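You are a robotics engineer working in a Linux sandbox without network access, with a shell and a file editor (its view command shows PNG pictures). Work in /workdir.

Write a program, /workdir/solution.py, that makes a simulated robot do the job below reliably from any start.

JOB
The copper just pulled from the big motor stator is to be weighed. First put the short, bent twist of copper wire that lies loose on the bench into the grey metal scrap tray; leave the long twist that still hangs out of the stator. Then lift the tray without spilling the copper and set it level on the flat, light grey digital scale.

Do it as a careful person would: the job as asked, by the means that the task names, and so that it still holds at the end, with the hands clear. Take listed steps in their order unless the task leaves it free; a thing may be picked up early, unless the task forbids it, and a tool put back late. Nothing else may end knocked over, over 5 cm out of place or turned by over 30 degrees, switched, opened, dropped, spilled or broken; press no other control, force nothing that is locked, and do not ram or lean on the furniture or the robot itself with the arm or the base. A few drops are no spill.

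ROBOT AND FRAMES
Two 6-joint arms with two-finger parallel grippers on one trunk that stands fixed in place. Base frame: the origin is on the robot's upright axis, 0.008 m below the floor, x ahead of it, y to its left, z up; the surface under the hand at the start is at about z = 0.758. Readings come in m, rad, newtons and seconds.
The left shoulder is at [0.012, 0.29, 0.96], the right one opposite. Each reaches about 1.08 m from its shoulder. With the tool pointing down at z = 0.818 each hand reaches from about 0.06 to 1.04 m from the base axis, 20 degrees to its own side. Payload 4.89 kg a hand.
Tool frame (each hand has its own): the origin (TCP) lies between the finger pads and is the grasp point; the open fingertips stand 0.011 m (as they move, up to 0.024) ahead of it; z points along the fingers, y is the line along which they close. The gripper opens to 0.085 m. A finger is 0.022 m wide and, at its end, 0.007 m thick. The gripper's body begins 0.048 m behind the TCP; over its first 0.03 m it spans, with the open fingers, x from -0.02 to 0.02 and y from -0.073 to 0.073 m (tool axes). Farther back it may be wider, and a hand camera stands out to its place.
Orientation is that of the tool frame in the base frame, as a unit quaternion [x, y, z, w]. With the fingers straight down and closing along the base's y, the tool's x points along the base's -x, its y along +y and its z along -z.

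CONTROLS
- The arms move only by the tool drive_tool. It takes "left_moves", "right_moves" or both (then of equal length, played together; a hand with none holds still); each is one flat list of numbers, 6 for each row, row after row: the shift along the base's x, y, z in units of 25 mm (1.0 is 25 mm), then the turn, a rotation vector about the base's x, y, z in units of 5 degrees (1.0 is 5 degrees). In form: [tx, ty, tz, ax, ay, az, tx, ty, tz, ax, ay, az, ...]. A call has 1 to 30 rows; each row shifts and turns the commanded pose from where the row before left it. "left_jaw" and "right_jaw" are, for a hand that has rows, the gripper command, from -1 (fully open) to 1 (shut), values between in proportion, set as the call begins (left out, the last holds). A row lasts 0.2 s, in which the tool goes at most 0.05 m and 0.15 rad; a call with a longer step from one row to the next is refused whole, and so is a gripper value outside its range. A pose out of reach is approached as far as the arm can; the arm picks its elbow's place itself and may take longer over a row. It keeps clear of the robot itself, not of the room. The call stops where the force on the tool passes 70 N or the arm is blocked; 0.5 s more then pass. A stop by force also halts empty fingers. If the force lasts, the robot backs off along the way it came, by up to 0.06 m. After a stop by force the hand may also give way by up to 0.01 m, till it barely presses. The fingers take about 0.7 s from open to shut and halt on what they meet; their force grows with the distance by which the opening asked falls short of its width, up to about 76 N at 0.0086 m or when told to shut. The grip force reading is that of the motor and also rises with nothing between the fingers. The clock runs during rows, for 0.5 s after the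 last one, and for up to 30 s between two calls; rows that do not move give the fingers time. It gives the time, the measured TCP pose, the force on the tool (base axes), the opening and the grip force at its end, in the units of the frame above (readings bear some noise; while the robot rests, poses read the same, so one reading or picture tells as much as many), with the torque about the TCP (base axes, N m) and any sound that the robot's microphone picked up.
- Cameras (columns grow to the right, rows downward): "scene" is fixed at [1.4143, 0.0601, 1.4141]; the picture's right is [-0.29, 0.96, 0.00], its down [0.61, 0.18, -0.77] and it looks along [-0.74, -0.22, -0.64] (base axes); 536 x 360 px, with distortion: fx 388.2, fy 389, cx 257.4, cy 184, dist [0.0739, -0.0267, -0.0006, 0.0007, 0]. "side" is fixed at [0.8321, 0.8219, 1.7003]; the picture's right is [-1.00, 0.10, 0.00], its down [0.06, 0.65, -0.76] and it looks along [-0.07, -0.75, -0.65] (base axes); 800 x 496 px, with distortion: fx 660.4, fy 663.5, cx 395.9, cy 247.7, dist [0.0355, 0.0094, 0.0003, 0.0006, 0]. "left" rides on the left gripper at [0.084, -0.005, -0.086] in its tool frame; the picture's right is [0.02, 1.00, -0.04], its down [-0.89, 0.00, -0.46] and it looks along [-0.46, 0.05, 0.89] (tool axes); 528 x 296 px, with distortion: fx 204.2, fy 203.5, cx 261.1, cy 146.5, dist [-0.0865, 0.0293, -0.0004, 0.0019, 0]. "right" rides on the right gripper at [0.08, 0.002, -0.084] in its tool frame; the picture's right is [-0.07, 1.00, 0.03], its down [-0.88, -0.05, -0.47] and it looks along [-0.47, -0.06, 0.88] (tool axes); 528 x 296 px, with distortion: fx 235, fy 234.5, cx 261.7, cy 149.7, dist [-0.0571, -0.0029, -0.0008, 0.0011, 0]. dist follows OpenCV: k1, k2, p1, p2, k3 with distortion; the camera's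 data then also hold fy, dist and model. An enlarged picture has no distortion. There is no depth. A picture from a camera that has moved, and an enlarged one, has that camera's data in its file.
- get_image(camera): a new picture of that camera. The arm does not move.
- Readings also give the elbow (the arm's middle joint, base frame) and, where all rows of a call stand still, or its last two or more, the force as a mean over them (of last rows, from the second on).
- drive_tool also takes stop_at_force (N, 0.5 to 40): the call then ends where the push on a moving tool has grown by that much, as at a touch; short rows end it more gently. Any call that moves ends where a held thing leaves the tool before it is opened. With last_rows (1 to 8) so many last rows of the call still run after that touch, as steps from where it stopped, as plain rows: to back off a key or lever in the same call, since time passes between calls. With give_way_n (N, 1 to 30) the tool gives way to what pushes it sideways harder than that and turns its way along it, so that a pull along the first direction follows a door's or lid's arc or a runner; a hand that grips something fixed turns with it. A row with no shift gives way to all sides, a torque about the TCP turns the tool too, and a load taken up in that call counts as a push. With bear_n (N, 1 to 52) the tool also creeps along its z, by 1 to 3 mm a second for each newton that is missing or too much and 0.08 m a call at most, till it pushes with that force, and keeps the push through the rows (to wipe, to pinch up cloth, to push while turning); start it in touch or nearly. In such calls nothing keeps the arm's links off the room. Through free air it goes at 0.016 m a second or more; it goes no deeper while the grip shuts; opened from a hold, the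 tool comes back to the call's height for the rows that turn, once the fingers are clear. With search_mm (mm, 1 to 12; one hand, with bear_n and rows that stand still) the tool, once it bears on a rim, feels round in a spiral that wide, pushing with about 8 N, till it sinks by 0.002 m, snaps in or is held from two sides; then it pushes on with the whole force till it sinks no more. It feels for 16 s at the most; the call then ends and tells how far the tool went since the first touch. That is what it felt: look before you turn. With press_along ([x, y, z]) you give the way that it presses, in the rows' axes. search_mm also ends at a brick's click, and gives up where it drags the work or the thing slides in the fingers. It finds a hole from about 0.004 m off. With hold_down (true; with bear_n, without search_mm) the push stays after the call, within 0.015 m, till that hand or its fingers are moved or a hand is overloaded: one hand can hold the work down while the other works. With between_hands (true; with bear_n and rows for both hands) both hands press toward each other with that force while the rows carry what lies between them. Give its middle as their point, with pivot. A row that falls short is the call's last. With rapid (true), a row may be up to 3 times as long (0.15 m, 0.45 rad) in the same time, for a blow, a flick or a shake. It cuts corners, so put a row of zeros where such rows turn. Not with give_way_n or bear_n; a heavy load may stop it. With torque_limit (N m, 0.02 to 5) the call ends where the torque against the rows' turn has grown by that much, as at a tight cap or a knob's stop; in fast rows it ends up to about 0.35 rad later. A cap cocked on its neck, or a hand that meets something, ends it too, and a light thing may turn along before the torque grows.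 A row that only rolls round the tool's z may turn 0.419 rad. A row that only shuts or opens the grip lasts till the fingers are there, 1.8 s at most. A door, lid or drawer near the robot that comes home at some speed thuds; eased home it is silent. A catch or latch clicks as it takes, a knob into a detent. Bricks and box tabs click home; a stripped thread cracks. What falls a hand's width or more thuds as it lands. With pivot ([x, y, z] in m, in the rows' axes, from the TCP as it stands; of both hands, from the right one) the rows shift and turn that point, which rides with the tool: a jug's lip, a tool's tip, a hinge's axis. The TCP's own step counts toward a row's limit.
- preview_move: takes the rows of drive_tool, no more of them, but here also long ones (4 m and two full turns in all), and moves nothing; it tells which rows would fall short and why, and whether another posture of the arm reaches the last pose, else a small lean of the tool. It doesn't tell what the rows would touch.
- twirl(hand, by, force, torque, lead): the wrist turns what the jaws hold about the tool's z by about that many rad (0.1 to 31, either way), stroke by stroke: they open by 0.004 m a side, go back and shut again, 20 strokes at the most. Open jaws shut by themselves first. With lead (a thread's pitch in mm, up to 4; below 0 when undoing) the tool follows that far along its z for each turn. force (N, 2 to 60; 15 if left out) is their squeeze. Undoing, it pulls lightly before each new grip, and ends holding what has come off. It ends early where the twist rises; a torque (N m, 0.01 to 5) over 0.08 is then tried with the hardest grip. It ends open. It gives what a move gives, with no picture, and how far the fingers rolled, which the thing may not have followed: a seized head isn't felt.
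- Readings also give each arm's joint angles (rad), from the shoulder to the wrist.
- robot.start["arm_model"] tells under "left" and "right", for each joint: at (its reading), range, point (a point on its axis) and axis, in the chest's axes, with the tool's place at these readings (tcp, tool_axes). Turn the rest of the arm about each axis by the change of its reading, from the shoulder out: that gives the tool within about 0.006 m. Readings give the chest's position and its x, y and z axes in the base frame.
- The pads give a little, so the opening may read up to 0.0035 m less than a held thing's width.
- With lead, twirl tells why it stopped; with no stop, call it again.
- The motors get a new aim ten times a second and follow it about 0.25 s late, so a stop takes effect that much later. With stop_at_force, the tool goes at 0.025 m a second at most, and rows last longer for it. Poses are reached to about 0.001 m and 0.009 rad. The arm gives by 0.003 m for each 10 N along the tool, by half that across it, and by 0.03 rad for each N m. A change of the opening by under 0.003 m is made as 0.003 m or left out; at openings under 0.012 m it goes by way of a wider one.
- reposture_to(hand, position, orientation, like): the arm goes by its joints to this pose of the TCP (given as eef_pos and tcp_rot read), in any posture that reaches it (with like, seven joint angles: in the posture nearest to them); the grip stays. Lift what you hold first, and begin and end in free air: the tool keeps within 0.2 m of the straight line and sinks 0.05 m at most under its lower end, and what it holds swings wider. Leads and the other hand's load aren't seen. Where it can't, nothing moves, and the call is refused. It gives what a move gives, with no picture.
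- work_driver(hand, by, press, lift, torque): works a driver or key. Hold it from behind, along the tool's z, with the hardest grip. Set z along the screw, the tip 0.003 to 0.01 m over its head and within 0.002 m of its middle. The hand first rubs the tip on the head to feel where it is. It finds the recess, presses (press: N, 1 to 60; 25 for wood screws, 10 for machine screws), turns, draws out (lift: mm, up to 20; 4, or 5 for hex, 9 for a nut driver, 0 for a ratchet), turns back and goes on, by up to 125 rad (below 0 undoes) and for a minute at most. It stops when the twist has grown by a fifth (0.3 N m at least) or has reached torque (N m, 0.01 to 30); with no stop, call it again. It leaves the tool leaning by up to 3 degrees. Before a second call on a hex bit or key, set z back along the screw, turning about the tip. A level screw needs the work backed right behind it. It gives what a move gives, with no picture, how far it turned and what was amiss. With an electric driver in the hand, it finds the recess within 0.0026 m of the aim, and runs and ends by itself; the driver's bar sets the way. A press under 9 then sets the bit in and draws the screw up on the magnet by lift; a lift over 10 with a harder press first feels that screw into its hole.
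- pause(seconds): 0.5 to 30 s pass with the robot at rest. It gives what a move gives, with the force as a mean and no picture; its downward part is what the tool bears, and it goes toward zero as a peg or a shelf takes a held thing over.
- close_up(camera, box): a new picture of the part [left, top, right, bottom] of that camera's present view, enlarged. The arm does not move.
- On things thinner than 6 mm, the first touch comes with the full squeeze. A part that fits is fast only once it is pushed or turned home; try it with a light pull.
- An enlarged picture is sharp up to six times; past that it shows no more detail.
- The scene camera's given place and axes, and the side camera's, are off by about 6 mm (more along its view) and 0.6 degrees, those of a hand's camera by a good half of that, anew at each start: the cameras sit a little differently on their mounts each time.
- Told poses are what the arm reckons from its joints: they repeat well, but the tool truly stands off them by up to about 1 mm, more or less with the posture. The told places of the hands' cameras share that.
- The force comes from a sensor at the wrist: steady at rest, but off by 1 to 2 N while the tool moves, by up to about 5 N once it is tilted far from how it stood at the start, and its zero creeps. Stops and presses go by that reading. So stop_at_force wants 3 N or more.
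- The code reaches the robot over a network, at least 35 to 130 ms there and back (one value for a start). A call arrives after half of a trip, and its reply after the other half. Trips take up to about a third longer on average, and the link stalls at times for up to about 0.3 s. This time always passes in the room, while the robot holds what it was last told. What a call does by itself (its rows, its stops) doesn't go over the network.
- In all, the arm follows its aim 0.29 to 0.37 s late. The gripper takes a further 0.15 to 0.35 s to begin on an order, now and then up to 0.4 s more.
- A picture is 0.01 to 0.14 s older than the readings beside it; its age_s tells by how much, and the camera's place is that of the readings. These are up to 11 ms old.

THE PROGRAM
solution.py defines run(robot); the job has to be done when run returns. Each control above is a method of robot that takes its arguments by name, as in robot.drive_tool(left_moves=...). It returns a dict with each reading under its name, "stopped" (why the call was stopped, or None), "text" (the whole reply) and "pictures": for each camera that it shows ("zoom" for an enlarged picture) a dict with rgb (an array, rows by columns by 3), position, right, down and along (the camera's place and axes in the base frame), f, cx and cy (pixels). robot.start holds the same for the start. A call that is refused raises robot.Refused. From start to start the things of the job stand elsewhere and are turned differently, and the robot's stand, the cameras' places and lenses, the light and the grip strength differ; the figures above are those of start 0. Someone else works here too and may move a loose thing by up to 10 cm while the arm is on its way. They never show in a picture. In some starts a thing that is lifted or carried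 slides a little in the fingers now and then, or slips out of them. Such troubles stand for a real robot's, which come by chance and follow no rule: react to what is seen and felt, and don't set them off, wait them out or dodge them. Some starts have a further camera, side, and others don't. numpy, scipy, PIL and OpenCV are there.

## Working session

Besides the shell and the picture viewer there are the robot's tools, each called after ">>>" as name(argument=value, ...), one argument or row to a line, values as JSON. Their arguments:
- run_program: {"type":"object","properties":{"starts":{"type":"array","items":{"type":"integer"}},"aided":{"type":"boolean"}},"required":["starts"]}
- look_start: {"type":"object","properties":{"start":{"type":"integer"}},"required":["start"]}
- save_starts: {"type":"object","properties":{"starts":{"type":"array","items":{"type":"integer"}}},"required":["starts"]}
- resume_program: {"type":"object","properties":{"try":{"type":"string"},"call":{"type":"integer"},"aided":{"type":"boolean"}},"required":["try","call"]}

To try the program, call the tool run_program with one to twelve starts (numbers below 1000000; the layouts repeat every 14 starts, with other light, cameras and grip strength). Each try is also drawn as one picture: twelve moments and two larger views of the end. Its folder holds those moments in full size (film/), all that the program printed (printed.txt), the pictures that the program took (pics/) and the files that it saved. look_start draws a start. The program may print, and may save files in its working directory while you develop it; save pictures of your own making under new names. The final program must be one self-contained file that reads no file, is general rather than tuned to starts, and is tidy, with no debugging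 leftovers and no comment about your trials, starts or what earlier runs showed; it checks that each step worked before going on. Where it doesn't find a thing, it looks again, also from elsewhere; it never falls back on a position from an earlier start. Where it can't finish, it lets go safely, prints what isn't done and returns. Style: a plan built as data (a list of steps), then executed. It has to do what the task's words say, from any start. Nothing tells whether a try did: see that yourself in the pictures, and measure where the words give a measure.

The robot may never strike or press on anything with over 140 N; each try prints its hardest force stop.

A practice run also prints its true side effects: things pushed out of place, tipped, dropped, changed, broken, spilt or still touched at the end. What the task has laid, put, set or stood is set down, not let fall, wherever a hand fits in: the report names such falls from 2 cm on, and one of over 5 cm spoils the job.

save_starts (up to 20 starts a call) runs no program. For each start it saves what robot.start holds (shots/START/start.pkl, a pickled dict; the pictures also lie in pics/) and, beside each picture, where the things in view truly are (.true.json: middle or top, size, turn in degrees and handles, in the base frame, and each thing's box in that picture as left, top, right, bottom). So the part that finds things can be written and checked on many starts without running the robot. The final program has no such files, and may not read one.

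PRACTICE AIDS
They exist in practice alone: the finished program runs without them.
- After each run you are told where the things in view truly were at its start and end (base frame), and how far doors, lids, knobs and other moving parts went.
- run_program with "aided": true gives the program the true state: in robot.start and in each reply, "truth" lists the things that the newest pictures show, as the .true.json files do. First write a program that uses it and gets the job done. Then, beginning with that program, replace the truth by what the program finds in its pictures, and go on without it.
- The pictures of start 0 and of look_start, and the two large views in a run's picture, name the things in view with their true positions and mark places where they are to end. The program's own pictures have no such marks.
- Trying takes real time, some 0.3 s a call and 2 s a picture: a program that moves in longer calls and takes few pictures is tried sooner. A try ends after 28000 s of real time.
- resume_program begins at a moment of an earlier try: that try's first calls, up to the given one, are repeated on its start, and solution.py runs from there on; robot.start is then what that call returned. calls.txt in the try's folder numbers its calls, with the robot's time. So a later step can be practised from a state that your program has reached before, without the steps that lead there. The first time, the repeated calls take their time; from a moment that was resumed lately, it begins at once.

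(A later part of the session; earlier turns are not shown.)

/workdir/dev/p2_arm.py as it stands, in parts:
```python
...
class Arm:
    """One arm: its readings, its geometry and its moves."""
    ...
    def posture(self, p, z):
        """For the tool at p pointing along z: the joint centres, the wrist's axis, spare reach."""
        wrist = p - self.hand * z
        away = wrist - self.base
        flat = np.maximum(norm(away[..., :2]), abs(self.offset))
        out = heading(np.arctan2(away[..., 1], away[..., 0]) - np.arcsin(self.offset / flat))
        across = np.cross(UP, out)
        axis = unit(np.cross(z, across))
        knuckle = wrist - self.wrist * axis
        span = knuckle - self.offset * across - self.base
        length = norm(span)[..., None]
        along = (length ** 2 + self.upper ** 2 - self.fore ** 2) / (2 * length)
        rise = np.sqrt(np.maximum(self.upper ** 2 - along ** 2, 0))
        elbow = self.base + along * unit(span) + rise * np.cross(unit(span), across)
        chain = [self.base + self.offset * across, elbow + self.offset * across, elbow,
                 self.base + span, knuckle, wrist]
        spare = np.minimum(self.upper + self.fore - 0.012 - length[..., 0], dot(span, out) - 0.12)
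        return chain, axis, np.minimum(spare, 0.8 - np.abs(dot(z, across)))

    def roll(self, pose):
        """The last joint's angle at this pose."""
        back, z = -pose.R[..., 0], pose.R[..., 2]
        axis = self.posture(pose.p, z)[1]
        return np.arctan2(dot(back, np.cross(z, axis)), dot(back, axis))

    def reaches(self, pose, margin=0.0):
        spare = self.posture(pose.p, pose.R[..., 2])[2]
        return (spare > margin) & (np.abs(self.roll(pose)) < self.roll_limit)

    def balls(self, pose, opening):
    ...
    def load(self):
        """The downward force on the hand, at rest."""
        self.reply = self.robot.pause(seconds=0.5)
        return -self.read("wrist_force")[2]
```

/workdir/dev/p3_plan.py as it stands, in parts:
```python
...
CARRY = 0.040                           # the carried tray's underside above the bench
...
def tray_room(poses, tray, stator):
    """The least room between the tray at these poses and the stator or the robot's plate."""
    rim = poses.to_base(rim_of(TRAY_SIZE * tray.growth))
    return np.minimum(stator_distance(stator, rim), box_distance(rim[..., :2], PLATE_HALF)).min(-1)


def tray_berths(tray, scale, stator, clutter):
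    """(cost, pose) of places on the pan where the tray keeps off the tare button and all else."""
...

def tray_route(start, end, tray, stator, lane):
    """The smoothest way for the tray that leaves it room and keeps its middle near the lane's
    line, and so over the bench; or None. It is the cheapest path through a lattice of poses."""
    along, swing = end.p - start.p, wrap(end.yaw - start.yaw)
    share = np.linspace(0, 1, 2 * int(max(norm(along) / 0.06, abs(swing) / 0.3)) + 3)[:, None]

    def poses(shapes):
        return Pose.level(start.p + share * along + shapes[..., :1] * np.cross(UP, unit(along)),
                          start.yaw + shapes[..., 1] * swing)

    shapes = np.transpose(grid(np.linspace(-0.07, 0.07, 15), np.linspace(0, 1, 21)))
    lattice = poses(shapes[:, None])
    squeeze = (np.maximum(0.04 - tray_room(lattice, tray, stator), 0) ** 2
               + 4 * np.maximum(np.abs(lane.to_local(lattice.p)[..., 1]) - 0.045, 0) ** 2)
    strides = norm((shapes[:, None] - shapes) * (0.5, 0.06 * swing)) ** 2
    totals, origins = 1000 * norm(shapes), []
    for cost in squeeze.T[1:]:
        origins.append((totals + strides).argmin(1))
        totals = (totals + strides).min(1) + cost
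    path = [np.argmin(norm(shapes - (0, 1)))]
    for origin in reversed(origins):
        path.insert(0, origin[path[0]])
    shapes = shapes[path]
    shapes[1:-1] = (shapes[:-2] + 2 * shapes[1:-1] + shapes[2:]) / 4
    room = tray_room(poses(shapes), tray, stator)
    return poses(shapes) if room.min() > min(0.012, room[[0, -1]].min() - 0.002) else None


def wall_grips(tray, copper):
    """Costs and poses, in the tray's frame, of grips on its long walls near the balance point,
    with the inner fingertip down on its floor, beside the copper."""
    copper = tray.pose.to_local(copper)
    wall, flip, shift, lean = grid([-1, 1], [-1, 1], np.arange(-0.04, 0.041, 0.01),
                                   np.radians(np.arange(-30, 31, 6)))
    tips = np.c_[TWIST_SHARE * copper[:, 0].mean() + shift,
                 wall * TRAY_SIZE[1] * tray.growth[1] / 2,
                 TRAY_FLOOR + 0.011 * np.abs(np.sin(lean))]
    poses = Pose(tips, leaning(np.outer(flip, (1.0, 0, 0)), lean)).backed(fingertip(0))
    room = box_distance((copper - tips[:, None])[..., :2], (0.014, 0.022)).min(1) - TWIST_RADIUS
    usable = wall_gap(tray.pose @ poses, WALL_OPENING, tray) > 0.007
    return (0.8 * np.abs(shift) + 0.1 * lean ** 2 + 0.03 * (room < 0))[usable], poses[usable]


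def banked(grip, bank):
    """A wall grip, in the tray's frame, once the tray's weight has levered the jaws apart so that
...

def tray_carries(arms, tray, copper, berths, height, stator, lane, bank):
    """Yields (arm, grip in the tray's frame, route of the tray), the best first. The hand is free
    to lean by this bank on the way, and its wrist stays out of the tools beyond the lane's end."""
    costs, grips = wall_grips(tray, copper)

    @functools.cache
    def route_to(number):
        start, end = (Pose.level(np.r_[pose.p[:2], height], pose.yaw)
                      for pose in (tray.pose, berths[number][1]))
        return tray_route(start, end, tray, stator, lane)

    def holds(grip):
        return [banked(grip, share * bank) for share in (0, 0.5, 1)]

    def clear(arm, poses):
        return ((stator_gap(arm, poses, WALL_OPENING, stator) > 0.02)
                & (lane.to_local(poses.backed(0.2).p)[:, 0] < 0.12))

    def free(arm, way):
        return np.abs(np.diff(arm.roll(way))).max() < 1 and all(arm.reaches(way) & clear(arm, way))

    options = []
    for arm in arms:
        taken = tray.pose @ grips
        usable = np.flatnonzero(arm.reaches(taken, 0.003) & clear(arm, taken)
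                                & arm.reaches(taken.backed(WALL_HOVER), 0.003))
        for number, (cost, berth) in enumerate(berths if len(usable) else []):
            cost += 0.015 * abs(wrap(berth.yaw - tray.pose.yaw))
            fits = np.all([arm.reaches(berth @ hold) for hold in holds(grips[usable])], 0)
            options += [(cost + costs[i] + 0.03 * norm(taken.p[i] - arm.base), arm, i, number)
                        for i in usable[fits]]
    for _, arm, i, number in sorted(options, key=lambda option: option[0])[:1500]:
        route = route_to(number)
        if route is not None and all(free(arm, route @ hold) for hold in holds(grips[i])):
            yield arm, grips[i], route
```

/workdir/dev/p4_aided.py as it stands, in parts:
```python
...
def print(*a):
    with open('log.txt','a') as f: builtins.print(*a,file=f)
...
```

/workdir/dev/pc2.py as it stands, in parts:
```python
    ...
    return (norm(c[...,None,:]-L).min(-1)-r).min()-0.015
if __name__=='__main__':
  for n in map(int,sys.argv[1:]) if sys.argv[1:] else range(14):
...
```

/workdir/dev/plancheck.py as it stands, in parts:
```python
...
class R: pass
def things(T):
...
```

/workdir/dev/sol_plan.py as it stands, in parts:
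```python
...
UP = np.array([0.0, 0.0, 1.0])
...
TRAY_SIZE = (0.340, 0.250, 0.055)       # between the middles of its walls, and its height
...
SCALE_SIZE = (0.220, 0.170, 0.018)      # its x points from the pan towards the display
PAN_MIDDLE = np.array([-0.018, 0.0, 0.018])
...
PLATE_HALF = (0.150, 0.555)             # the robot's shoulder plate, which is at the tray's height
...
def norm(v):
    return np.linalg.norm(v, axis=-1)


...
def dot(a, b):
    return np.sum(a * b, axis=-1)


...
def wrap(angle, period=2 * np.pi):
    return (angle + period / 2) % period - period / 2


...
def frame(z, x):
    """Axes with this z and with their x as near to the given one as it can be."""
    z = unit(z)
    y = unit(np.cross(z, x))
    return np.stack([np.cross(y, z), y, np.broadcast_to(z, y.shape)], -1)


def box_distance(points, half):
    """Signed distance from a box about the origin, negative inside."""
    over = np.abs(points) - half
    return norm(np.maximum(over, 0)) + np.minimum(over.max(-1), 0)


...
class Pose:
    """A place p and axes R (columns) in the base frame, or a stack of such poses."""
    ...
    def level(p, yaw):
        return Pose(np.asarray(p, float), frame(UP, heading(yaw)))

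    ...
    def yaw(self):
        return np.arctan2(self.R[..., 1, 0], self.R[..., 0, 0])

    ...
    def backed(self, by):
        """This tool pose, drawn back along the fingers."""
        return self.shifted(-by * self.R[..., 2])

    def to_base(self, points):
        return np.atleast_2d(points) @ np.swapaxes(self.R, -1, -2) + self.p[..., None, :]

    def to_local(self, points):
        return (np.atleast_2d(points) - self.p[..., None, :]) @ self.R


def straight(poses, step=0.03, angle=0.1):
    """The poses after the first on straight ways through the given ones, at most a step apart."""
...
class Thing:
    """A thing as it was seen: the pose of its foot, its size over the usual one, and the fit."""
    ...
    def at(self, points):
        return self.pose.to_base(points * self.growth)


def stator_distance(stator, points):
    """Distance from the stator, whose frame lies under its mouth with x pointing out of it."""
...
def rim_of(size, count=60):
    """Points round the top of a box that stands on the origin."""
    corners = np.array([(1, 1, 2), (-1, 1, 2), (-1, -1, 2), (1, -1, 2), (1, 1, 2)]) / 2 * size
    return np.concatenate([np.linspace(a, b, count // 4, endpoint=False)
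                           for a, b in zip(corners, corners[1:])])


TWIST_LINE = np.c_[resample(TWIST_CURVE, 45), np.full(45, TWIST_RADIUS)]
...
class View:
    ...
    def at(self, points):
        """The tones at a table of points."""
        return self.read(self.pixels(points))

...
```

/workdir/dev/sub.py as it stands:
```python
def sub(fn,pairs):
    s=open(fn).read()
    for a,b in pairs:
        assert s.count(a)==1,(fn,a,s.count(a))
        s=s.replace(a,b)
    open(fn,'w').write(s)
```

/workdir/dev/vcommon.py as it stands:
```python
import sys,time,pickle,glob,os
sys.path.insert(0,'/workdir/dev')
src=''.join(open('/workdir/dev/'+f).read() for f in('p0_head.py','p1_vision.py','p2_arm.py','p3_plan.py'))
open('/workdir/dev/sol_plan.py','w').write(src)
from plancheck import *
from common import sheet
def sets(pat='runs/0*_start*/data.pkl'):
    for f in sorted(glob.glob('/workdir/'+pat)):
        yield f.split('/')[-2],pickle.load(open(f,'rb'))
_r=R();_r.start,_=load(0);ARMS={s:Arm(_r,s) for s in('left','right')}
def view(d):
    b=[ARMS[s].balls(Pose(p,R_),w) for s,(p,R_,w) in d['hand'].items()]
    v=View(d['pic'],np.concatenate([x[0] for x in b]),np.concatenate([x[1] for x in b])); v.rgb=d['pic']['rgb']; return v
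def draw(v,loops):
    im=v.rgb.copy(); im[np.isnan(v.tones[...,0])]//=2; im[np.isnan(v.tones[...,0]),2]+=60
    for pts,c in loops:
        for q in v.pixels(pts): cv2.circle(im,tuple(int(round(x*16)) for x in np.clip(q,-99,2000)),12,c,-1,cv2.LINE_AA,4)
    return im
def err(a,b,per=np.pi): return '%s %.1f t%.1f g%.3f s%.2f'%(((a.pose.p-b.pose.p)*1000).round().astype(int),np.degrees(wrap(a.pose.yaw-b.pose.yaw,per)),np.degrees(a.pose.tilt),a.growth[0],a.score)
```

```bash
cd /workdir/dev; ls ../shots | tr '\n' ' '; cat sub.py; cat > /tmp/e.py <<'E'
import sys; sys.path.insert(0,'/workdir/dev')
from sub import sub
sub('p2_arm.py',[
("dot(span, out) - 0.12)","dot(span, out) - 0.15)"),
('''    def reaches(self, pose, margin=0.0):
        spare = self.posture(pose.p, pose.R[..., 2])[2]
        return (spare > margin) & (np.abs(self.roll(pose)) < self.roll_limit)
''','''    def spare(self, pose):
        """How far this pose is from stretching the arm out or folding it up."""
        return self.posture(pose.p, pose.R[..., 2])[2]

    def reaches(self, pose, margin=0.0):
        return (self.spare(pose) > margin) & (np.abs(self.roll(pose)) < self.roll_limit)
''')])
sub('p3_plan.py',[
('''def tray_route(start, end, tray, stator, lane):
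    """The smoothest way for the tray that leaves it room and keeps its middle near the lane's
    line, and so over the bench; or None. It is the cheapest path through a lattice of poses."""
''','''def tray_route(arm, hold, start, end, tray, stator, lane):
    """The smoothest way for the tray that leaves it room, leaves the arm reach to spare and keeps
    the tray's middle near the lane's line, and so over the bench; or None. It is the cheapest path
    through a lattice of poses."""
'''),
('''    squeeze = (np.maximum(0.04 - tray_room(lattice, tray, stator), 0) ** 2
''','''    squeeze = (np.maximum(0.04 - tray_room(lattice, tray, stator), 0) ** 2
               + 0.3 * np.maximum(0.03 - arm.spare(lattice @ hold), 0) ** 2
'''),
("""np.radians(np.arange(-30, 31, 6)))
    tips""","""np.radians(np.arange(-18, 19, 6)))
    tips"""),
("0.1 * lean ** 2 + 0.03","0.2 * lean ** 2 + 0.03"),
('''    @functools.cache
    def route_to(number):
        start, end = (Pose.level(np.r_[pose.p[:2], height], pose.yaw)
                      for pose in (tray.pose, berths[number][1]))
        return tray_route(start, end, tray, stator, lane)
''','''    def aloft(pose):
        return Pose.level(np.r_[pose.p[:2], height], pose.yaw)
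'''),
('''        for number, (cost, berth) in enumerate(berths if len(usable) else []):
            cost += 0.015 * abs(wrap(berth.yaw - tray.pose.yaw))
            fits = np.all([arm.reaches(berth @ hold) for hold in holds(grips[usable])], 0)
            options += [(cost + costs[i] + 0.03 * norm(taken.p[i] - arm.base), arm, i, number)
                        for i in usable[fits]]
    for _, arm, i, number in sorted(options, key=lambda option: option[0])[:1500]:
        route = route_to(number)
        if route is not None and all(free(arm, route @ hold) for hold in holds(grips[i])):
            yield arm, grips[i], route
''','''        for cost, berth in berths if len(usable) else []:
            cost += 0.015 * abs(wrap(berth.yaw - tray.pose.yaw))
            fits = np.all([arm.reaches(berth @ hold) & clear(arm, berth @ hold)
                           for hold in holds(grips[usable])], 0)
            options += [(cost + costs[i] + 0.03 * norm(taken.p[i] - arm.base), arm, grips[i], berth)
                        for i in usable[fits]]
    for _, arm, grip, berth in sorted(options, key=lambda option: option[0])[:600]:
        route = tray_route(arm, banked(grip, bank), aloft(tray.pose), aloft(berth),
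                           tray, stator, lane)
        if route is not None and all(free(arm, route @ hold) for hold in holds(grip)):
            yield arm, grip, route
''')])
E
python3 /tmp/e.py; grep -n functools p*.py; cat > pc8.py <<'E'
from vcommon import *
from pc2 import lever_gap
from multiprocessing import Pool
th=lambda p,y:Thing(Pose.level(p,np.radians(y)),np.ones(3),1)
def rep(arms,tray,scale,stator,z,lane,cu):
    t=time.time(); B=tray_berths(tray,scale,stator,[])
    o=next(tray_carries(arms,tray,cu,B,z+CARRY,stator,lane,.75),None)
    if not o: return 'NONE %.1fs'%(time.time()-t)
    a,g,route=o
    return '%s L%.0f x%.0f o%.0f t%.0f r%.0f s%.0f %.0fs'%(a.side[0],np.degrees(np.pi-g.tilt),1000*g.backed(-.024).p[0],1000*norm((scale.pose.to_local(route.p[-1])-PAN_MIDDLE)[0,:2]),np.degrees(wrap(route.yaw[-1]-route.yaw[0])),1000*tray_room(route,tray,stator)[2:].min(),1000*min(a.spare(route@banked(g,q)).min() for q in(0,.75)),time.time()-t)
def job(n):
    if n==14:
        z=.7437;arms=list(ARMS.values());scale=th([0.4198,0.6044,z],-59.9);stator=th([0.4897,0.8713,.75],-110.9);lane=Pose(scale.pose.p,frame(UP,scale.pose.p-[0.1231,0.9793,z]))
        return '8088 '+' | '.join(rep(arms,tr,scale,stator,z,lane,Thing(tr.pose@Pose.level((0,0,.003),1.),np.ones(3),1).at(TWIST_LINE)) for tr in (th([0.1231,0.9793,z],132.7),th([.152,.995,z],134),th([.2419,.7644,z],119),th([.2646,.7613,z],114.6)))
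    rng=np.random.default_rng(n); r=R();r.start,T=load(n);arms=[Arm(r,s) for s in('left','right')]; out=[]
    for k in range(4):
        tray,scale,twist,stator,z=things(T)
        if k:
            d=rng.uniform(-.02,.02,3)*(1,1,0)
            for x in(tray,scale,stator): x.pose=Pose.level(x.pose.p+d+rng.uniform(-.008,.008,3)*(1,1,0),x.pose.yaw+rng.uniform(-.05,.05))
        cu=Thing(tray.pose@Pose.level((0,-.01,.003),1.),np.ones(3),1).at(TWIST_LINE)
        out.append(rep(arms,tray,scale,stator,z,Pose(scale.pose.p,frame(UP,scale.pose.p-tray.pose.p)),cu))
    return '%d '%n+' | '.join(out)
if __name__=='__main__':
    for s in Pool(4).map(job,range(15),1): print(s)
E
OMP_NUM_THREADS=1 python3 pc8.py
```

```text
0 1 10 11 12 13 14 15 16 17 18 19 2 3 4 5 6 7 8 9 def sub(fn,pairs):
    s=open(fn).read()
    for a,b in pairs:
        assert s.count(a)==1,(fn,a,s.count(a))
        s=s.replace(a,b)
    open(fn,'w').write(s)
p0_head.py:9:import functools
0 l L6 x-0 o32 t-53 r34 s8 1s | r L6 x-0 o32 t-54 r34 s26 1s | l L0 x-0 o32 t-51 r31 s17 1s | r L6 x-0 o32 t-53 r36 s12 1s
1 r L0 x-0 o32 t-66 r25 s28 1s | r L0 x-0 o32 t-68 r28 s19 1s | r L0 x-0 o32 t-65 r21 s40 1s | r L0 x-0 o32 t-63 r24 s24 1s
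2 r L0 x-0 o32 t-57 r30 s24 1s | r L0 x-0 o32 t-55 r33 s38 1s | r L0 x-0 o32 t-57 r31 s15 1s | r L0 x-0 o32 t-57 r30 s23 1s
3 r L0 x-0 o39 t-65 r23 s110 1s | r L0 x-0 o36 t-75 r21 s103 1s | r L0 x-0 o32 t-73 r25 s119 1s | r L0 x-0 o34 t-69 r27 s109 1s
4 l L0 x-0 o32 t-60 r30 s55 1s | l L0 x-0 o32 t-62 r29 s46 1s | l L0 x-0 o32 t-63 r32 s73 1s | l L0 x-0 o32 t-60 r28 s53 1s
5 r L12 x-0 o32 t-59 r32 s15 1s | r L12 x-0 o32 t-53 r31 s4 1s | r L12 x-0 o32 t-53 r33 s2 1s | r L12 x-0 o32 t-61 r34 s21 1s
6 l L0 x-0 o32 t-54 r36 s99 1s | l L0 x-0 o32 t-60 r26 s107 1s | l L0 x-0 o32 t-52 r34 s112 1s | l L0 x-0 o32 t-57 r31 s108 1s
7 l L6 x-0 o32 t-56 r33 s7 1s | l L6 x-0 o32 t-53 r32 s12 1s | l L6 x-0 o32 t-54 r33 s15 1s | l L6 x-0 o32 t-55 r32 s8 1s
8 r L0 x-0 o32 t-47 r37 s24 0s | r L0 x-0 o32 t-47 r33 s15 1s | r L0 x-0 o32 t-45 r34 s23 0s | r L0 x-0 o32 t-42 r36 s28 0s
9 l L0 x-0 o32 t-48 r39 s38 1s | l L0 x-0 o32 t-50 r33 s56 1s | l L0 x-0 o32 t-50 r36 s61 1s | l L0 x-0 o32 t-46 r34 s37 1s
10 l L0 x-0 o36 t-58 r13 s19 1s | l L0 x-0 o32 t-69 r12 s43 1s | l L6 x-0 o32 t-70 r12 s33 1s | l L0 x-0 o32 t-61 r13 s26 1s
11 l L12 x-0 o32 t-69 r30 s13 1s | l L0 x-0 o32 t-67 r30 s11 1s | l L12 x10 o32 t-67 r28 s5 0s | l L12 x-0 o32 t-75 r26 s5 0s
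12 l L0 x-0 o32 t-51 r33 s32 1s | l L0 x-0 o32 t-52 r34 s52 1s | l L0 x-0 o32 t-49 r37 s36 1s | l L0 x-0 o32 t-48 r32 s24 1s
13 l L0 x-0 o32 t-66 r28 s52 1s | l L0 x-0 o32 t-67 r25 s90 1s | l L0 x-0 o32 t-63 r28 s50 1s | l L0 x-0 o32 t-62 r34 s41 0s
8088 l L6 x-0 o36 t-58 r12 s14 2s | l L0 x-0 o32 t-69 r9 s68 0s | l L12 x10 o32 t-54 r18 s11 4s | l L12 x-0 o34 t-45 r22 s11 2s
```

```bash
cd /workdir/dev; sed -i '/^import functools/d' p0_head.py; for w in 0.01 0.04; do sed -i -E "s/\+ [0-9.]+ \* np.maximum\(0.03 - arm.spare/+ $w * np.maximum(0.03 - arm.spare/" p3_plan.py; echo w $w; OMP_NUM_THREADS=1 python3 pc8.py | grep -E "^(0|5|7|10|11|8088) "; done; grep -h STATORERR ../runs/02[0-3]*/log.txt | tr '\n' ';'
```

```text
w 0.01
0 l L6 x-0 o32 t-53 r34 s8 1s | r L6 x-0 o32 t-54 r34 s26 1s | l L0 x-0 o32 t-51 r31 s17 1s | r L6 x-0 o32 t-53 r36 s12 1s
5 r L12 x-0 o32 t-59 r32 s15 0s | r L12 x-0 o32 t-53 r31 s4 0s | r L12 x-0 o32 t-53 r33 s2 0s | r L12 x-0 o32 t-61 r34 s21 1s
7 l L6 x-0 o32 t-56 r33 s7 1s | l L6 x-0 o32 t-53 r32 s12 1s | l L6 x-0 o32 t-54 r33 s15 1s | l L6 x-0 o32 t-55 r32 s8 1s
10 l L0 x-0 o36 t-93 r16 s74 7s | l L18 x-0 o32 t-74 r19 s0 16s | l L0 x-0 o34 t-90 r13 s68 2s | l L6 x-0 o32 t-66 r14 s16 1s
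11 l L12 x-0 o32 t-69 r30 s13 0s | l L0 x-0 o32 t-67 r30 s11 1s | l L12 x10 o32 t-67 r28 s5 0s | l L12 x-0 o32 t-75 r26 s5 0s
8088 l L0 x-0 o36 t-93 r12 s75 6s | l L6 x-0 o32 t-69 r9 s39 1s | l L18 x30 o32 t-54 r29 s5 28s | l L12 x10 o32 t-50 r21 s7 4s
w 0.04
0 l L6 x-0 o32 t-53 r34 s8 1s | r L6 x-0 o32 t-54 r34 s26 1s | l L0 x-0 o32 t-51 r31 s17 1s | r L6 x-0 o32 t-53 r36 s12 1s
5 r L12 x-0 o32 t-59 r32 s15 1s | r L12 x-0 o32 t-53 r31 s4 1s | r L12 x-0 o32 t-53 r33 s2 0s | r L12 x-0 o32 t-61 r34 s21 1s
7 l L6 x-0 o32 t-56 r33 s7 1s | l L6 x-0 o32 t-53 r32 s12 1s | l L6 x-0 o32 t-54 r33 s15 1s | l L6 x-0 o32 t-55 r32 s8 1s
10 l L0 x-0 o36 t-58 r13 s19 1s | l L6 x-0 o32 t-84 r13 s16 4s | l L0 x-0 o32 t-70 r12 s4 0s | l L0 x-0 o32 t-61 r13 s26 0s
11 l L12 x-0 o32 t-69 r30 s13 1s | l L0 x-0 o32 t-67 r30 s11 0s | l L12 x10 o32 t-67 r28 s5 0s | l L12 x-0 o32 t-75 r26 s5 0s
8088 l L0 x-0 o36 t-93 r12 s75 5s | l L0 x-0 o32 t-69 r9 s68 0s | l L12 x10 o34 t-49 r23 s1 4s | l L12 x-0 o40 t-35 r21 s4 3s
STATORERR [ 1. -1.] -1 bench err 0;STATORERR [21. 10.] -4 bench err 0;STATORERR [17.  2.] -6 bench err 1;STATORERR [14. -3.] -3 bench err 0;STATORERR [26.  1.] -7 bench err 1;STATORERR [-5.  3.] 0 bench err 1;STATORERR [ 1. -0.] -1 bench err 0;STATORERR [16.  2.] -4 bench err 0;STATORERR [15. -3.] -3 bench err 0;STATORERR [20. -1.] -5 bench err 0;STATORERR [14. -3.] -3 bench err 1;STATORERR [4. 4.] -10 bench err 0;STATORERR [31.  1.] -9 bench err 0;STATORERR [ 0. -2.] 1 bench err 1;STATORERR [16.  4.] -5 bench err 1;STATORERR [-2. -1.] -3 bench err 1;STATORERR [31.  1.] -9 bench err 0;STATORERR [17.  4.] -4 bench err 2;
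```

```bash
cd /workdir/dev; sed -i 's/dot(span, out) - 0.15)/dot(span, out) - 0.135)/' p2_arm.py; sed -i -E "s/\+ [0-9.]+ \* np.maximum\(0.03 - arm.spare/+ 0.1 * np.maximum(0.03 - arm.spare/" p3_plan.py; cat > pc9.py <<'E'
from vcommon import *
import sol_plan
th=lambda p,y:Thing(Pose.level(p,np.radians(y)),np.ones(3),1)
z=.7437;arms=list(ARMS.values());scale=th([0.4198,0.6044,z],-59.9);stator=th([0.4897,0.8713,.75],-110.9);lane=Pose(scale.pose.p,frame(UP,scale.pose.p-[0.1231,0.9793,z]))
tray=th([0.1231,0.9793,z],-47.3); true=Thing(tray.pose@Pose.level([0.3196,0.2097,0],np.radians(-61)),np.ones(3),1)
cu=Thing(tray.pose@Pose.level((0,0,.003),1.),np.ones(3),1).at(TWIST_LINE)
B=tray_berths(tray,scale,stator,[]); orig=sol_plan.wall_grips; ims=[]
for ml in (0,6,12):
    def wg(t,c):
        a,b=orig(t,c); k=np.abs(np.degrees(np.pi-b.tilt)-ml)<1; return a[k],b[k]
    sol_plan.wall_grips=wg
    a,g,route=next(tray_carries(arms,tray,cu,B,z+CARRY,stator,lane,.75))
    print(ml,'yaw',np.degrees(route.yaw).round(),'\n room',(1000*tray_room(route,tray,stator)).round(),'\n true',(1000*tray_room(route,tray,true)).round(),'\n spare',(1000*a.spare(route@banked(g,.75))).round(),'\n lane',(1000*lane.to_local(route.p)[:,1]).round())
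    im=np.full((600,500,3),255,np.uint8); P=lambda p:np.int32(np.c_[(p[:,0]+.2)*500,(1.35-p[:,1])*500])
    X,Y=np.meshgrid(np.arange(500)/500-.2,1.35-np.arange(600)/500); pts=np.c_[X.ravel(),Y.ravel(),np.full(X.size,z+.095)]
    im[(stator_distance(true,pts)<0).reshape(X.shape)]=(200,200,120); im[(box_distance(pts[:,:2],PLATE_HALF)<0).reshape(X.shape)]=150
    cv2.polylines(im,[P(scale.at(rim_of(SCALE_SIZE)))],True,(0,160,0),2)
    for k in range(0,len(route.p),2): cv2.polylines(im,[P(route[k].to_base(rim_of(TRAY_SIZE)))],True,(0,0,255),1)
    cv2.polylines(im,[P((route@banked(g,.75)).backed(.242).p)],False,(255,0,0),2); cv2.circle(im,tuple(map(int,P(a.base[None])[0])),130,(0,0,0),1)
    ims.append(im)
cv2.imwrite('a.png',np.hstack(ims))
E
python3 pc9.py
```

```text
0 yaw [ -47.  -55.  -61.  -66.  -69.  -70.  -72.  -75.  -87. -105. -116. -118.
 -120. -123. -126. -132. -140.] 
 room [20. 35. 46. 48. 51. 52. 50. 41. 16. 12. 37. 40. 40. 39. 36. 37. 36.] 
 true [16. 40. 50. 52. 53. 55. 52. 44. 13. 24. 43. 40. 41. 41. 43. 48. 50.] 
 spare [118. 128. 142. 151. 143. 120.  98.  90. 127. 196. 221. 211. 204. 197.
 196. 210. 239.] 
 lane [ -0.  -7. -10. -12. -20. -29. -37. -42. -47. -49. -46. -39. -29. -21.
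 -16.  -8.   2.]
6 yaw [ -47.  -53.  -57.  -60.  -63.  -65.  -66.  -66.  -66.  -67.  -71.  -78.
  -85.  -91.  -97. -104. -110.] 
 room [20. 29. 41. 43. 45. 49. 50. 46. 40. 37. 26. 13. 25. 36. 40. 44. 52.] 
 true [16. 35. 44. 47. 48. 51. 53. 50. 40. 40. 30. 23. 28. 36. 40. 44. 52.] 
 spare [123. 139. 154. 148. 138. 123.  98.  69.  40.  16.   9.  22.  37.  49.
  62.  76.  93.] 
 lane [ -0.  -9. -12. -13. -17. -26. -34. -38. -39. -42. -49. -50. -43. -34.
 -28. -24. -18.]
12 yaw [ -47.  -52.  -54.  -54.  -54.  -54.  -55.  -57.  -61.  -63.  -65.  -71.
  -82.  -91.  -98. -106. -115.] 
 room [20. 30. 43. 53. 59. 60. 59. 57. 51. 43. 35. 13. 20. 34. 39. 45. 50.] 
 true [16. 35. 48. 57. 63. 65. 65. 59. 51. 47. 39. 18. 32. 34. 39. 45. 50.] 
 spare [133. 157. 173. 146. 117.  89.  66.  52.  44.  31.  12.  19.  56.  86.
 103. 128. 164.] 
 lane [ -0. -10. -21. -31. -39. -42. -42. -42. -42. -43. -43. -43. -41. -34.
 -24. -15.  -5.]
```

View /workdir/dev/a.png

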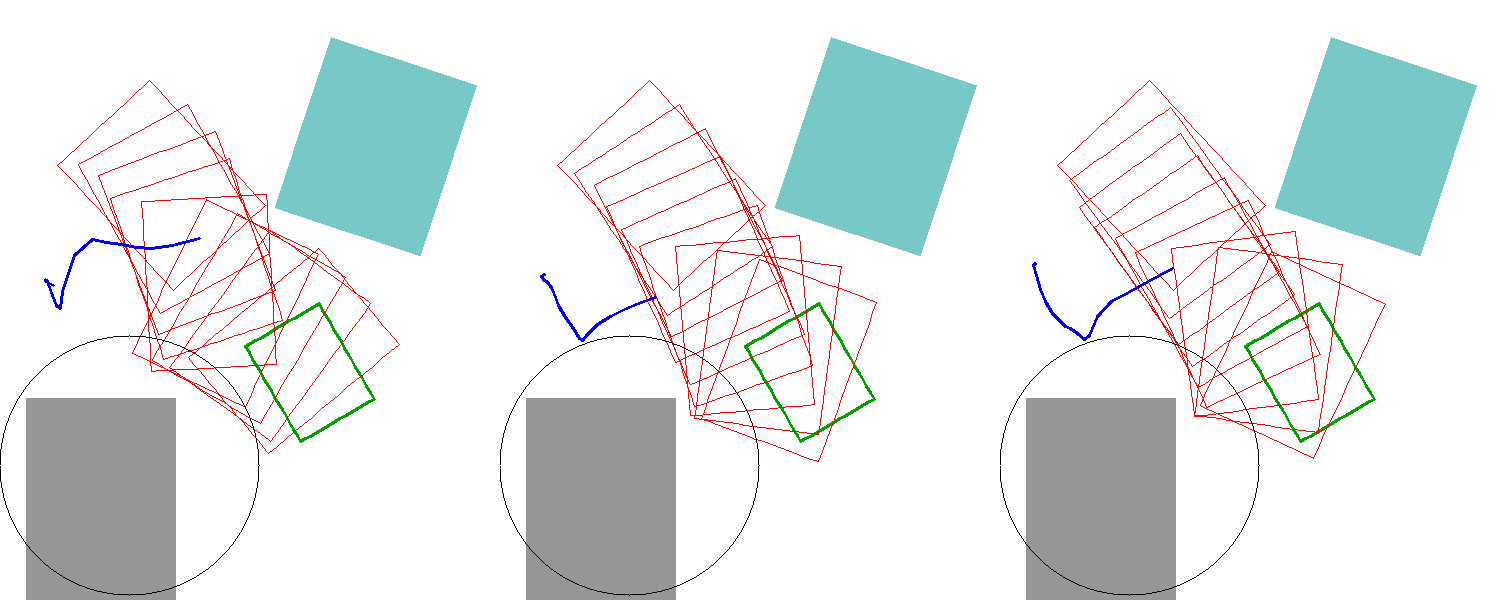

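```bash
cd /workdir/dev; python3 - <<'E'
from sub import sub
sub('p3_plan.py',[("(0.5, 0.06 * swing)","(0.5, 0.1 * swing)")])
sub('pc8.py',[("1000*tray_room(route,tray,stator)[2:].min()","1000*tray_room(straight([route[i] for i in range(2,len(route.p))],.01,.04),tray,stator).min()")])
E
OMP_NUM_THREADS=1 python3 pc8.py; python3 pc9.py
```

```text
0 l L6 x-0 o32 t-53 r27 s8 1s | r L6 x-0 o32 t-54 r23 s26 1s | l L0 x-0 o32 t-51 r21 s17 1s | r L6 x-0 o32 t-53 r26 s12 1s
1 r L0 x-0 o32 t-66 r17 s28 1s | r L0 x-0 o32 t-68 r23 s19 1s | r L0 x-0 o32 t-65 r16 s40 1s | r L0 x-0 o32 t-63 r16 s24 1s
2 r L0 x-0 o32 t-57 r24 s24 1s | r L0 x-0 o32 t-55 r24 s38 1s | r L0 x-0 o32 t-57 r22 s15 1s | r L0 x-0 o32 t-57 r20 s23 1s
3 r L0 x-0 o39 t-65 r13 s118 1s | r L0 x-0 o36 t-75 r10 s119 0s | r L0 x-0 o32 t-73 r18 s119 0s | r L0 x-0 o34 t-69 r13 s119 0s
4 l L0 x-0 o32 t-60 r21 s55 1s | l L0 x-0 o32 t-62 r23 s46 1s | l L0 x-0 o32 t-63 r22 s73 1s | l L0 x-0 o32 t-60 r26 s53 1s
5 r L12 x-0 o32 t-59 r19 s15 1s | r L12 x-0 o32 t-53 r25 s4 0s | r L12 x-0 o32 t-53 r25 s2 0s | r L12 x-0 o32 t-61 r21 s21 1s
6 l L0 x-0 o32 t-54 r29 s117 1s | l L0 x-0 o32 t-60 r24 s124 1s | l L0 x-0 o32 t-52 r28 s128 1s | l L0 x-0 o32 t-57 r26 s123 1s
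7 l L6 x-0 o32 t-56 r22 s7 1s | l L6 x-0 o32 t-53 r29 s12 1s | l L6 x-0 o32 t-54 r26 s15 1s | l L6 x-0 o32 t-55 r27 s8 1s
8 r L0 x-0 o32 t-47 r30 s24 0s | r L0 x-0 o32 t-47 r26 s15 0s | r L0 x-0 o32 t-45 r29 s23 0s | r L0 x-0 o32 t-42 r34 s28 0s
9 l L0 x-0 o32 t-48 r26 s65 1s | l L0 x-0 o32 t-50 r19 s67 1s | l L0 x-0 o32 t-50 r31 s80 1s | l L0 x-0 o32 t-46 r28 s48 1s
10 l L6 x-0 o32 t-68 r12 s17 1s | l L6 x-0 o32 t-64 r9 s2 1s | l L6 x-0 o32 t-70 r5 s18 1s | l L6 x-0 o32 t-61 r10 s10 1s
11 l L12 x-0 o32 t-69 r20 s13 0s | l L0 x-0 o32 t-67 r17 s11 1s | l L12 x10 o32 t-67 r20 s5 0s | l L12 x-0 o32 t-75 r15 s5 0s
12 l L0 x-0 o32 t-51 r31 s32 1s | l L0 x-0 o32 t-52 r28 s52 1s | l L0 x-0 o32 t-49 r30 s36 1s | l L0 x-0 o32 t-48 r19 s24 1s
13 l L0 x-0 o32 t-66 r22 s70 1s | l L0 x-0 o32 t-67 r10 s116 1s | l L0 x-0 o32 t-63 r22 s65 1s | l L0 x-0 o32 t-62 r21 s72 0s
8088 l L6 x-0 o34 t-63 r8 s23 2s | l L0 x-0 o32 t-69 r-7 s71 0s | l L12 x-0 o32 t-54 r14 s15 1s | l L12 x-0 o32 t-50 r24 s18 2s
0 yaw [ -47.  -50.  -50.  -51.  -54.  -57.  -60.  -63.  -66.  -69.  -73.  -79.
  -85.  -91.  -97. -104. -110.] 
 room [20. 32. 44. 50. 54. 56. 54. 50. 40. 33. 21. 13. 25. 36. 40. 44. 52.] 
 true [16. 36. 50. 56. 58. 60. 58. 52. 40. 34. 23. 23. 28. 36. 40. 44. 52.] 
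 spare [118. 122. 108.  84.  69.  58.  48.  38.  28.  17.  10.  14.  24.  37.
  50.  64.  81.] 
 lane [ -0. -19. -30. -33. -34. -36. -37. -38. -39. -42. -49. -50. -43. -34.
 -28. -24. -18.]
6 yaw [ -47.  -50.  -50.  -51.  -54.  -57.  -60.  -63.  -66.  -69.  -73.  -79.
  -85.  -91.  -97. -104. -110.] 
 room [20. 32. 44. 50. 54. 56. 54. 50. 40. 33. 21. 13. 25. 36. 40. 44. 52.] 
 true [16. 36. 50. 56. 58. 60. 58. 52. 40. 34. 23. 23. 28. 36. 40. 44. 52.] 
 spare [123. 135. 119.  95.  81.  71.  61.  51.  40.  30.  23.  26.  37.  49.
  62.  76.  93.] 
 lane [ -0. -19. -30. -33. -34. -36. -37. -38. -39. -42. -49. -50. -43. -34.
 -28. -24. -18.]
12 yaw [ -47.  -50.  -51.  -51.  -51.  -52.  -54.  -57.  -61.  -63.  -65.  -69.
  -77.  -85.  -95. -105. -115.] 
 room [20. 32. 46. 54. 57. 59. 59. 57. 51. 43. 35. 19. 21. 36. 42. 45. 50.] 
 true [16. 36. 51. 60. 63. 63. 65. 59. 51. 47. 39. 21. 31. 42. 42. 45. 50.] 
 spare [133. 153. 154. 125.  97.  74.  61.  52.  44.  31.  12.   9.  26.  49.
  81. 122. 164.] 
 lane [ -0. -18. -31. -38. -41. -42. -42. -42. -42. -43. -43. -43. -44. -42.
 -32. -17.  -5.]
```

```bash
cd /workdir/dev; python3 - <<'E'
from sub import sub
sub('p3_plan.py',[
('''    the tray's middle near the lane's line, and so over the bench; or None. It is the cheapest path
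    through a lattice of poses."""''','''    the tray's middle near the lane's line, and so over the bench. It is the cheapest path through
    a lattice of poses."""'''),
('''    room = tray_room(poses(shapes), tray, stator)
    return poses(shapes) if room.min() > min(0.012, room[[0, -1]].min() - 0.002) else None
''','''    return poses(shapes)


def route_squeeze(route, tray, stator):
    """How much less room than is wanted the tray has on this route; infinite if far too little."""
    room = tray_room(straight([route[0], *route], 0.01, 0.04), tray, stator)
    lack = (np.minimum(0.022, room[0] + 0.002 * np.arange(len(room))) - room).max()
    return max(lack, 0) if room.min() > min(0.004, room[0] - 0.004) else np.inf
'''),
('''def tray_carries(arms, tray, copper, berths, height, stator, lane, bank):
    """Yields (arm, grip in the tray's frame, route of the tray), the best first. The hand is free
    to lean by this bank on the way, and its wrist stays out of the tools beyond the lane's end."""''',
'''def tray_carry(arms, tray, copper, berths, height, stator, lane, bank):
    """The best (arm, grip in the tray's frame, route of the tray), or None. The hand is free to
    lean by this bank on the way, and its wrist stays out of the tools beyond the lane's end."""'''),
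('''    for _, arm, grip, berth in sorted(options, key=lambda option: option[0])[:600]:
        route = tray_route(arm, banked(grip, bank), aloft(tray.pose), aloft(berth),
                           tray, stator, lane)
        if route is not None and all(free(arm, route @ hold) for hold in holds(grip)):
            yield arm, grip, route
''','''    least, best = np.inf, None
    for cost, arm, grip, berth in sorted(options, key=lambda option: option[0])[:400]:
        if cost > least - 0.003:
            break
        route = tray_route(arm, banked(grip, bank), aloft(tray.pose), aloft(berth),
                           tray, stator, lane)
        cost += 1.5 * route_squeeze(route, tray, stator)
        if cost < least and all(free(arm, route @ hold) for hold in holds(grip)):
            least, best = cost, (arm, grip, route)
    return best
''')])
sub('pc8.py',[("next(tray_carries(arms,tray,cu,B,z+CARRY,stator,lane,.75),None)","tray_carry(arms,tray,cu,B,z+CARRY,stator,lane,.75)"),
("        cu=Thing(tray.pose@Pose.level((0,-.01","        if k>1: stator.pose=stator.pose@Pose.level(*[([.015,0,0],-.07),([.031,0,0],-.16)][k-2])\n        cu=Thing(tray.pose@Pose.level((0,-.01")])
E
OMP_NUM_THREADS=1 python3 pc8.py
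```

```text
0 l L6 x-0 o32 t-53 r27 s8 1s | r L6 x-0 o32 t-54 r23 s26 3s | l L0 x-0 o32 t-51 r31 s17 1s | r L6 x-0 o32 t-53 r26 s12 2s
1 r L0 x-0 o34 t-61 r20 s28 1s | r L0 x-0 o32 t-68 r23 s19 5s | r L0 x-0 o36 t-55 r25 s40 2s | r L0 x-0 o32 t-63 r24 s24 1s
2 r L0 x-0 o32 t-57 r24 s24 1s | r L0 x-0 o32 t-55 r24 s38 1s | r L0 x-0 o32 t-57 r22 s15 1s | r L0 x-0 o32 t-57 r24 s23 5s
3 r L0 x-0 o47 t-55 r23 s113 3s | r L0 x-0 o42 t-65 r22 s115 3s | r L0 x-0 o35 t-68 r16 s118 13s | r L0 x-0 o34 t-69 r23 s119 4s
4 l L0 x-0 o32 t-60 r21 s55 1s | l L0 x-0 o32 t-62 r23 s46 4s | l L0 x-0 o32 t-63 r26 s73 3s | l L0 x-0 o32 t-60 r24 s53 1s
5 r L12 x-0 o34 t-54 r20 s15 1s | r L12 x-0 o32 t-53 r25 s4 1s | r L12 x-0 o32 t-53 r24 s2 1s | r L12 x-0 o32 t-61 r29 s21 4s
6 l L0 x-0 o32 t-54 r29 s117 1s | l L0 x-0 o32 t-60 r24 s124 1s | l L0 x-0 o32 t-52 r27 s127 1s | l L0 x-0 o32 t-57 r24 s123 1s
7 l L6 x-0 o32 t-56 r22 s7 1s | l L6 x-0 o32 t-53 r29 s12 1s | l L6 x-0 o32 t-54 r26 s15 1s | l L6 x-0 o32 t-55 r24 s8 1s
8 r L0 x-0 o32 t-47 r30 s24 1s | r L0 x-0 o32 t-47 r26 s15 0s | r L0 x-0 o32 t-45 r27 s23 1s | r L0 x-0 o32 t-42 r29 s28 1s
9 l L0 x-0 o32 t-48 r26 s65 1s | l L0 x-0 o32 t-50 r19 s67 6s | l L0 x-0 o32 t-50 r30 s74 1s | l L0 x-0 o32 t-46 r26 s45 1s
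10 l L6 x-0 o36 t-58 r17 s12 5s | l L6 x-0 o32 t-64 r9 s2 16s | l L12 x-0 o34 t-65 r14 s12 12s | l L12 x-0 o32 t-66 r17 s7 8s
11 l L12 x-0 o32 t-69 r20 s13 1s | l L0 x-0 o32 t-72 r20 s11 1s | l L12 x10 o34 t-62 r21 s5 1s | l L12 x-0 o34 t-70 r23 s5 2s
12 l L0 x-0 o32 t-51 r31 s32 1s | l L0 x-0 o32 t-52 r28 s52 1s | l L0 x-0 o32 t-49 r32 s36 1s | l L0 x-0 o32 t-48 r26 s24 1s
13 l L0 x-0 o32 t-66 r22 s70 1s | l L0 x-0 o34 t-62 r21 s93 1s | l L0 x-0 o34 t-58 r28 s61 4s | l L0 x-0 o32 t-62 r29 s52 1s
8088 l L6 x-0 o32 t-68 r10 s7 14s | l L12 x-0 o40 t-54 r16 s2 15s | l L12 x-0 o34 t-49 r15 s12 5s | l L12 x10 o32 t-55 r19 s9 8s
```

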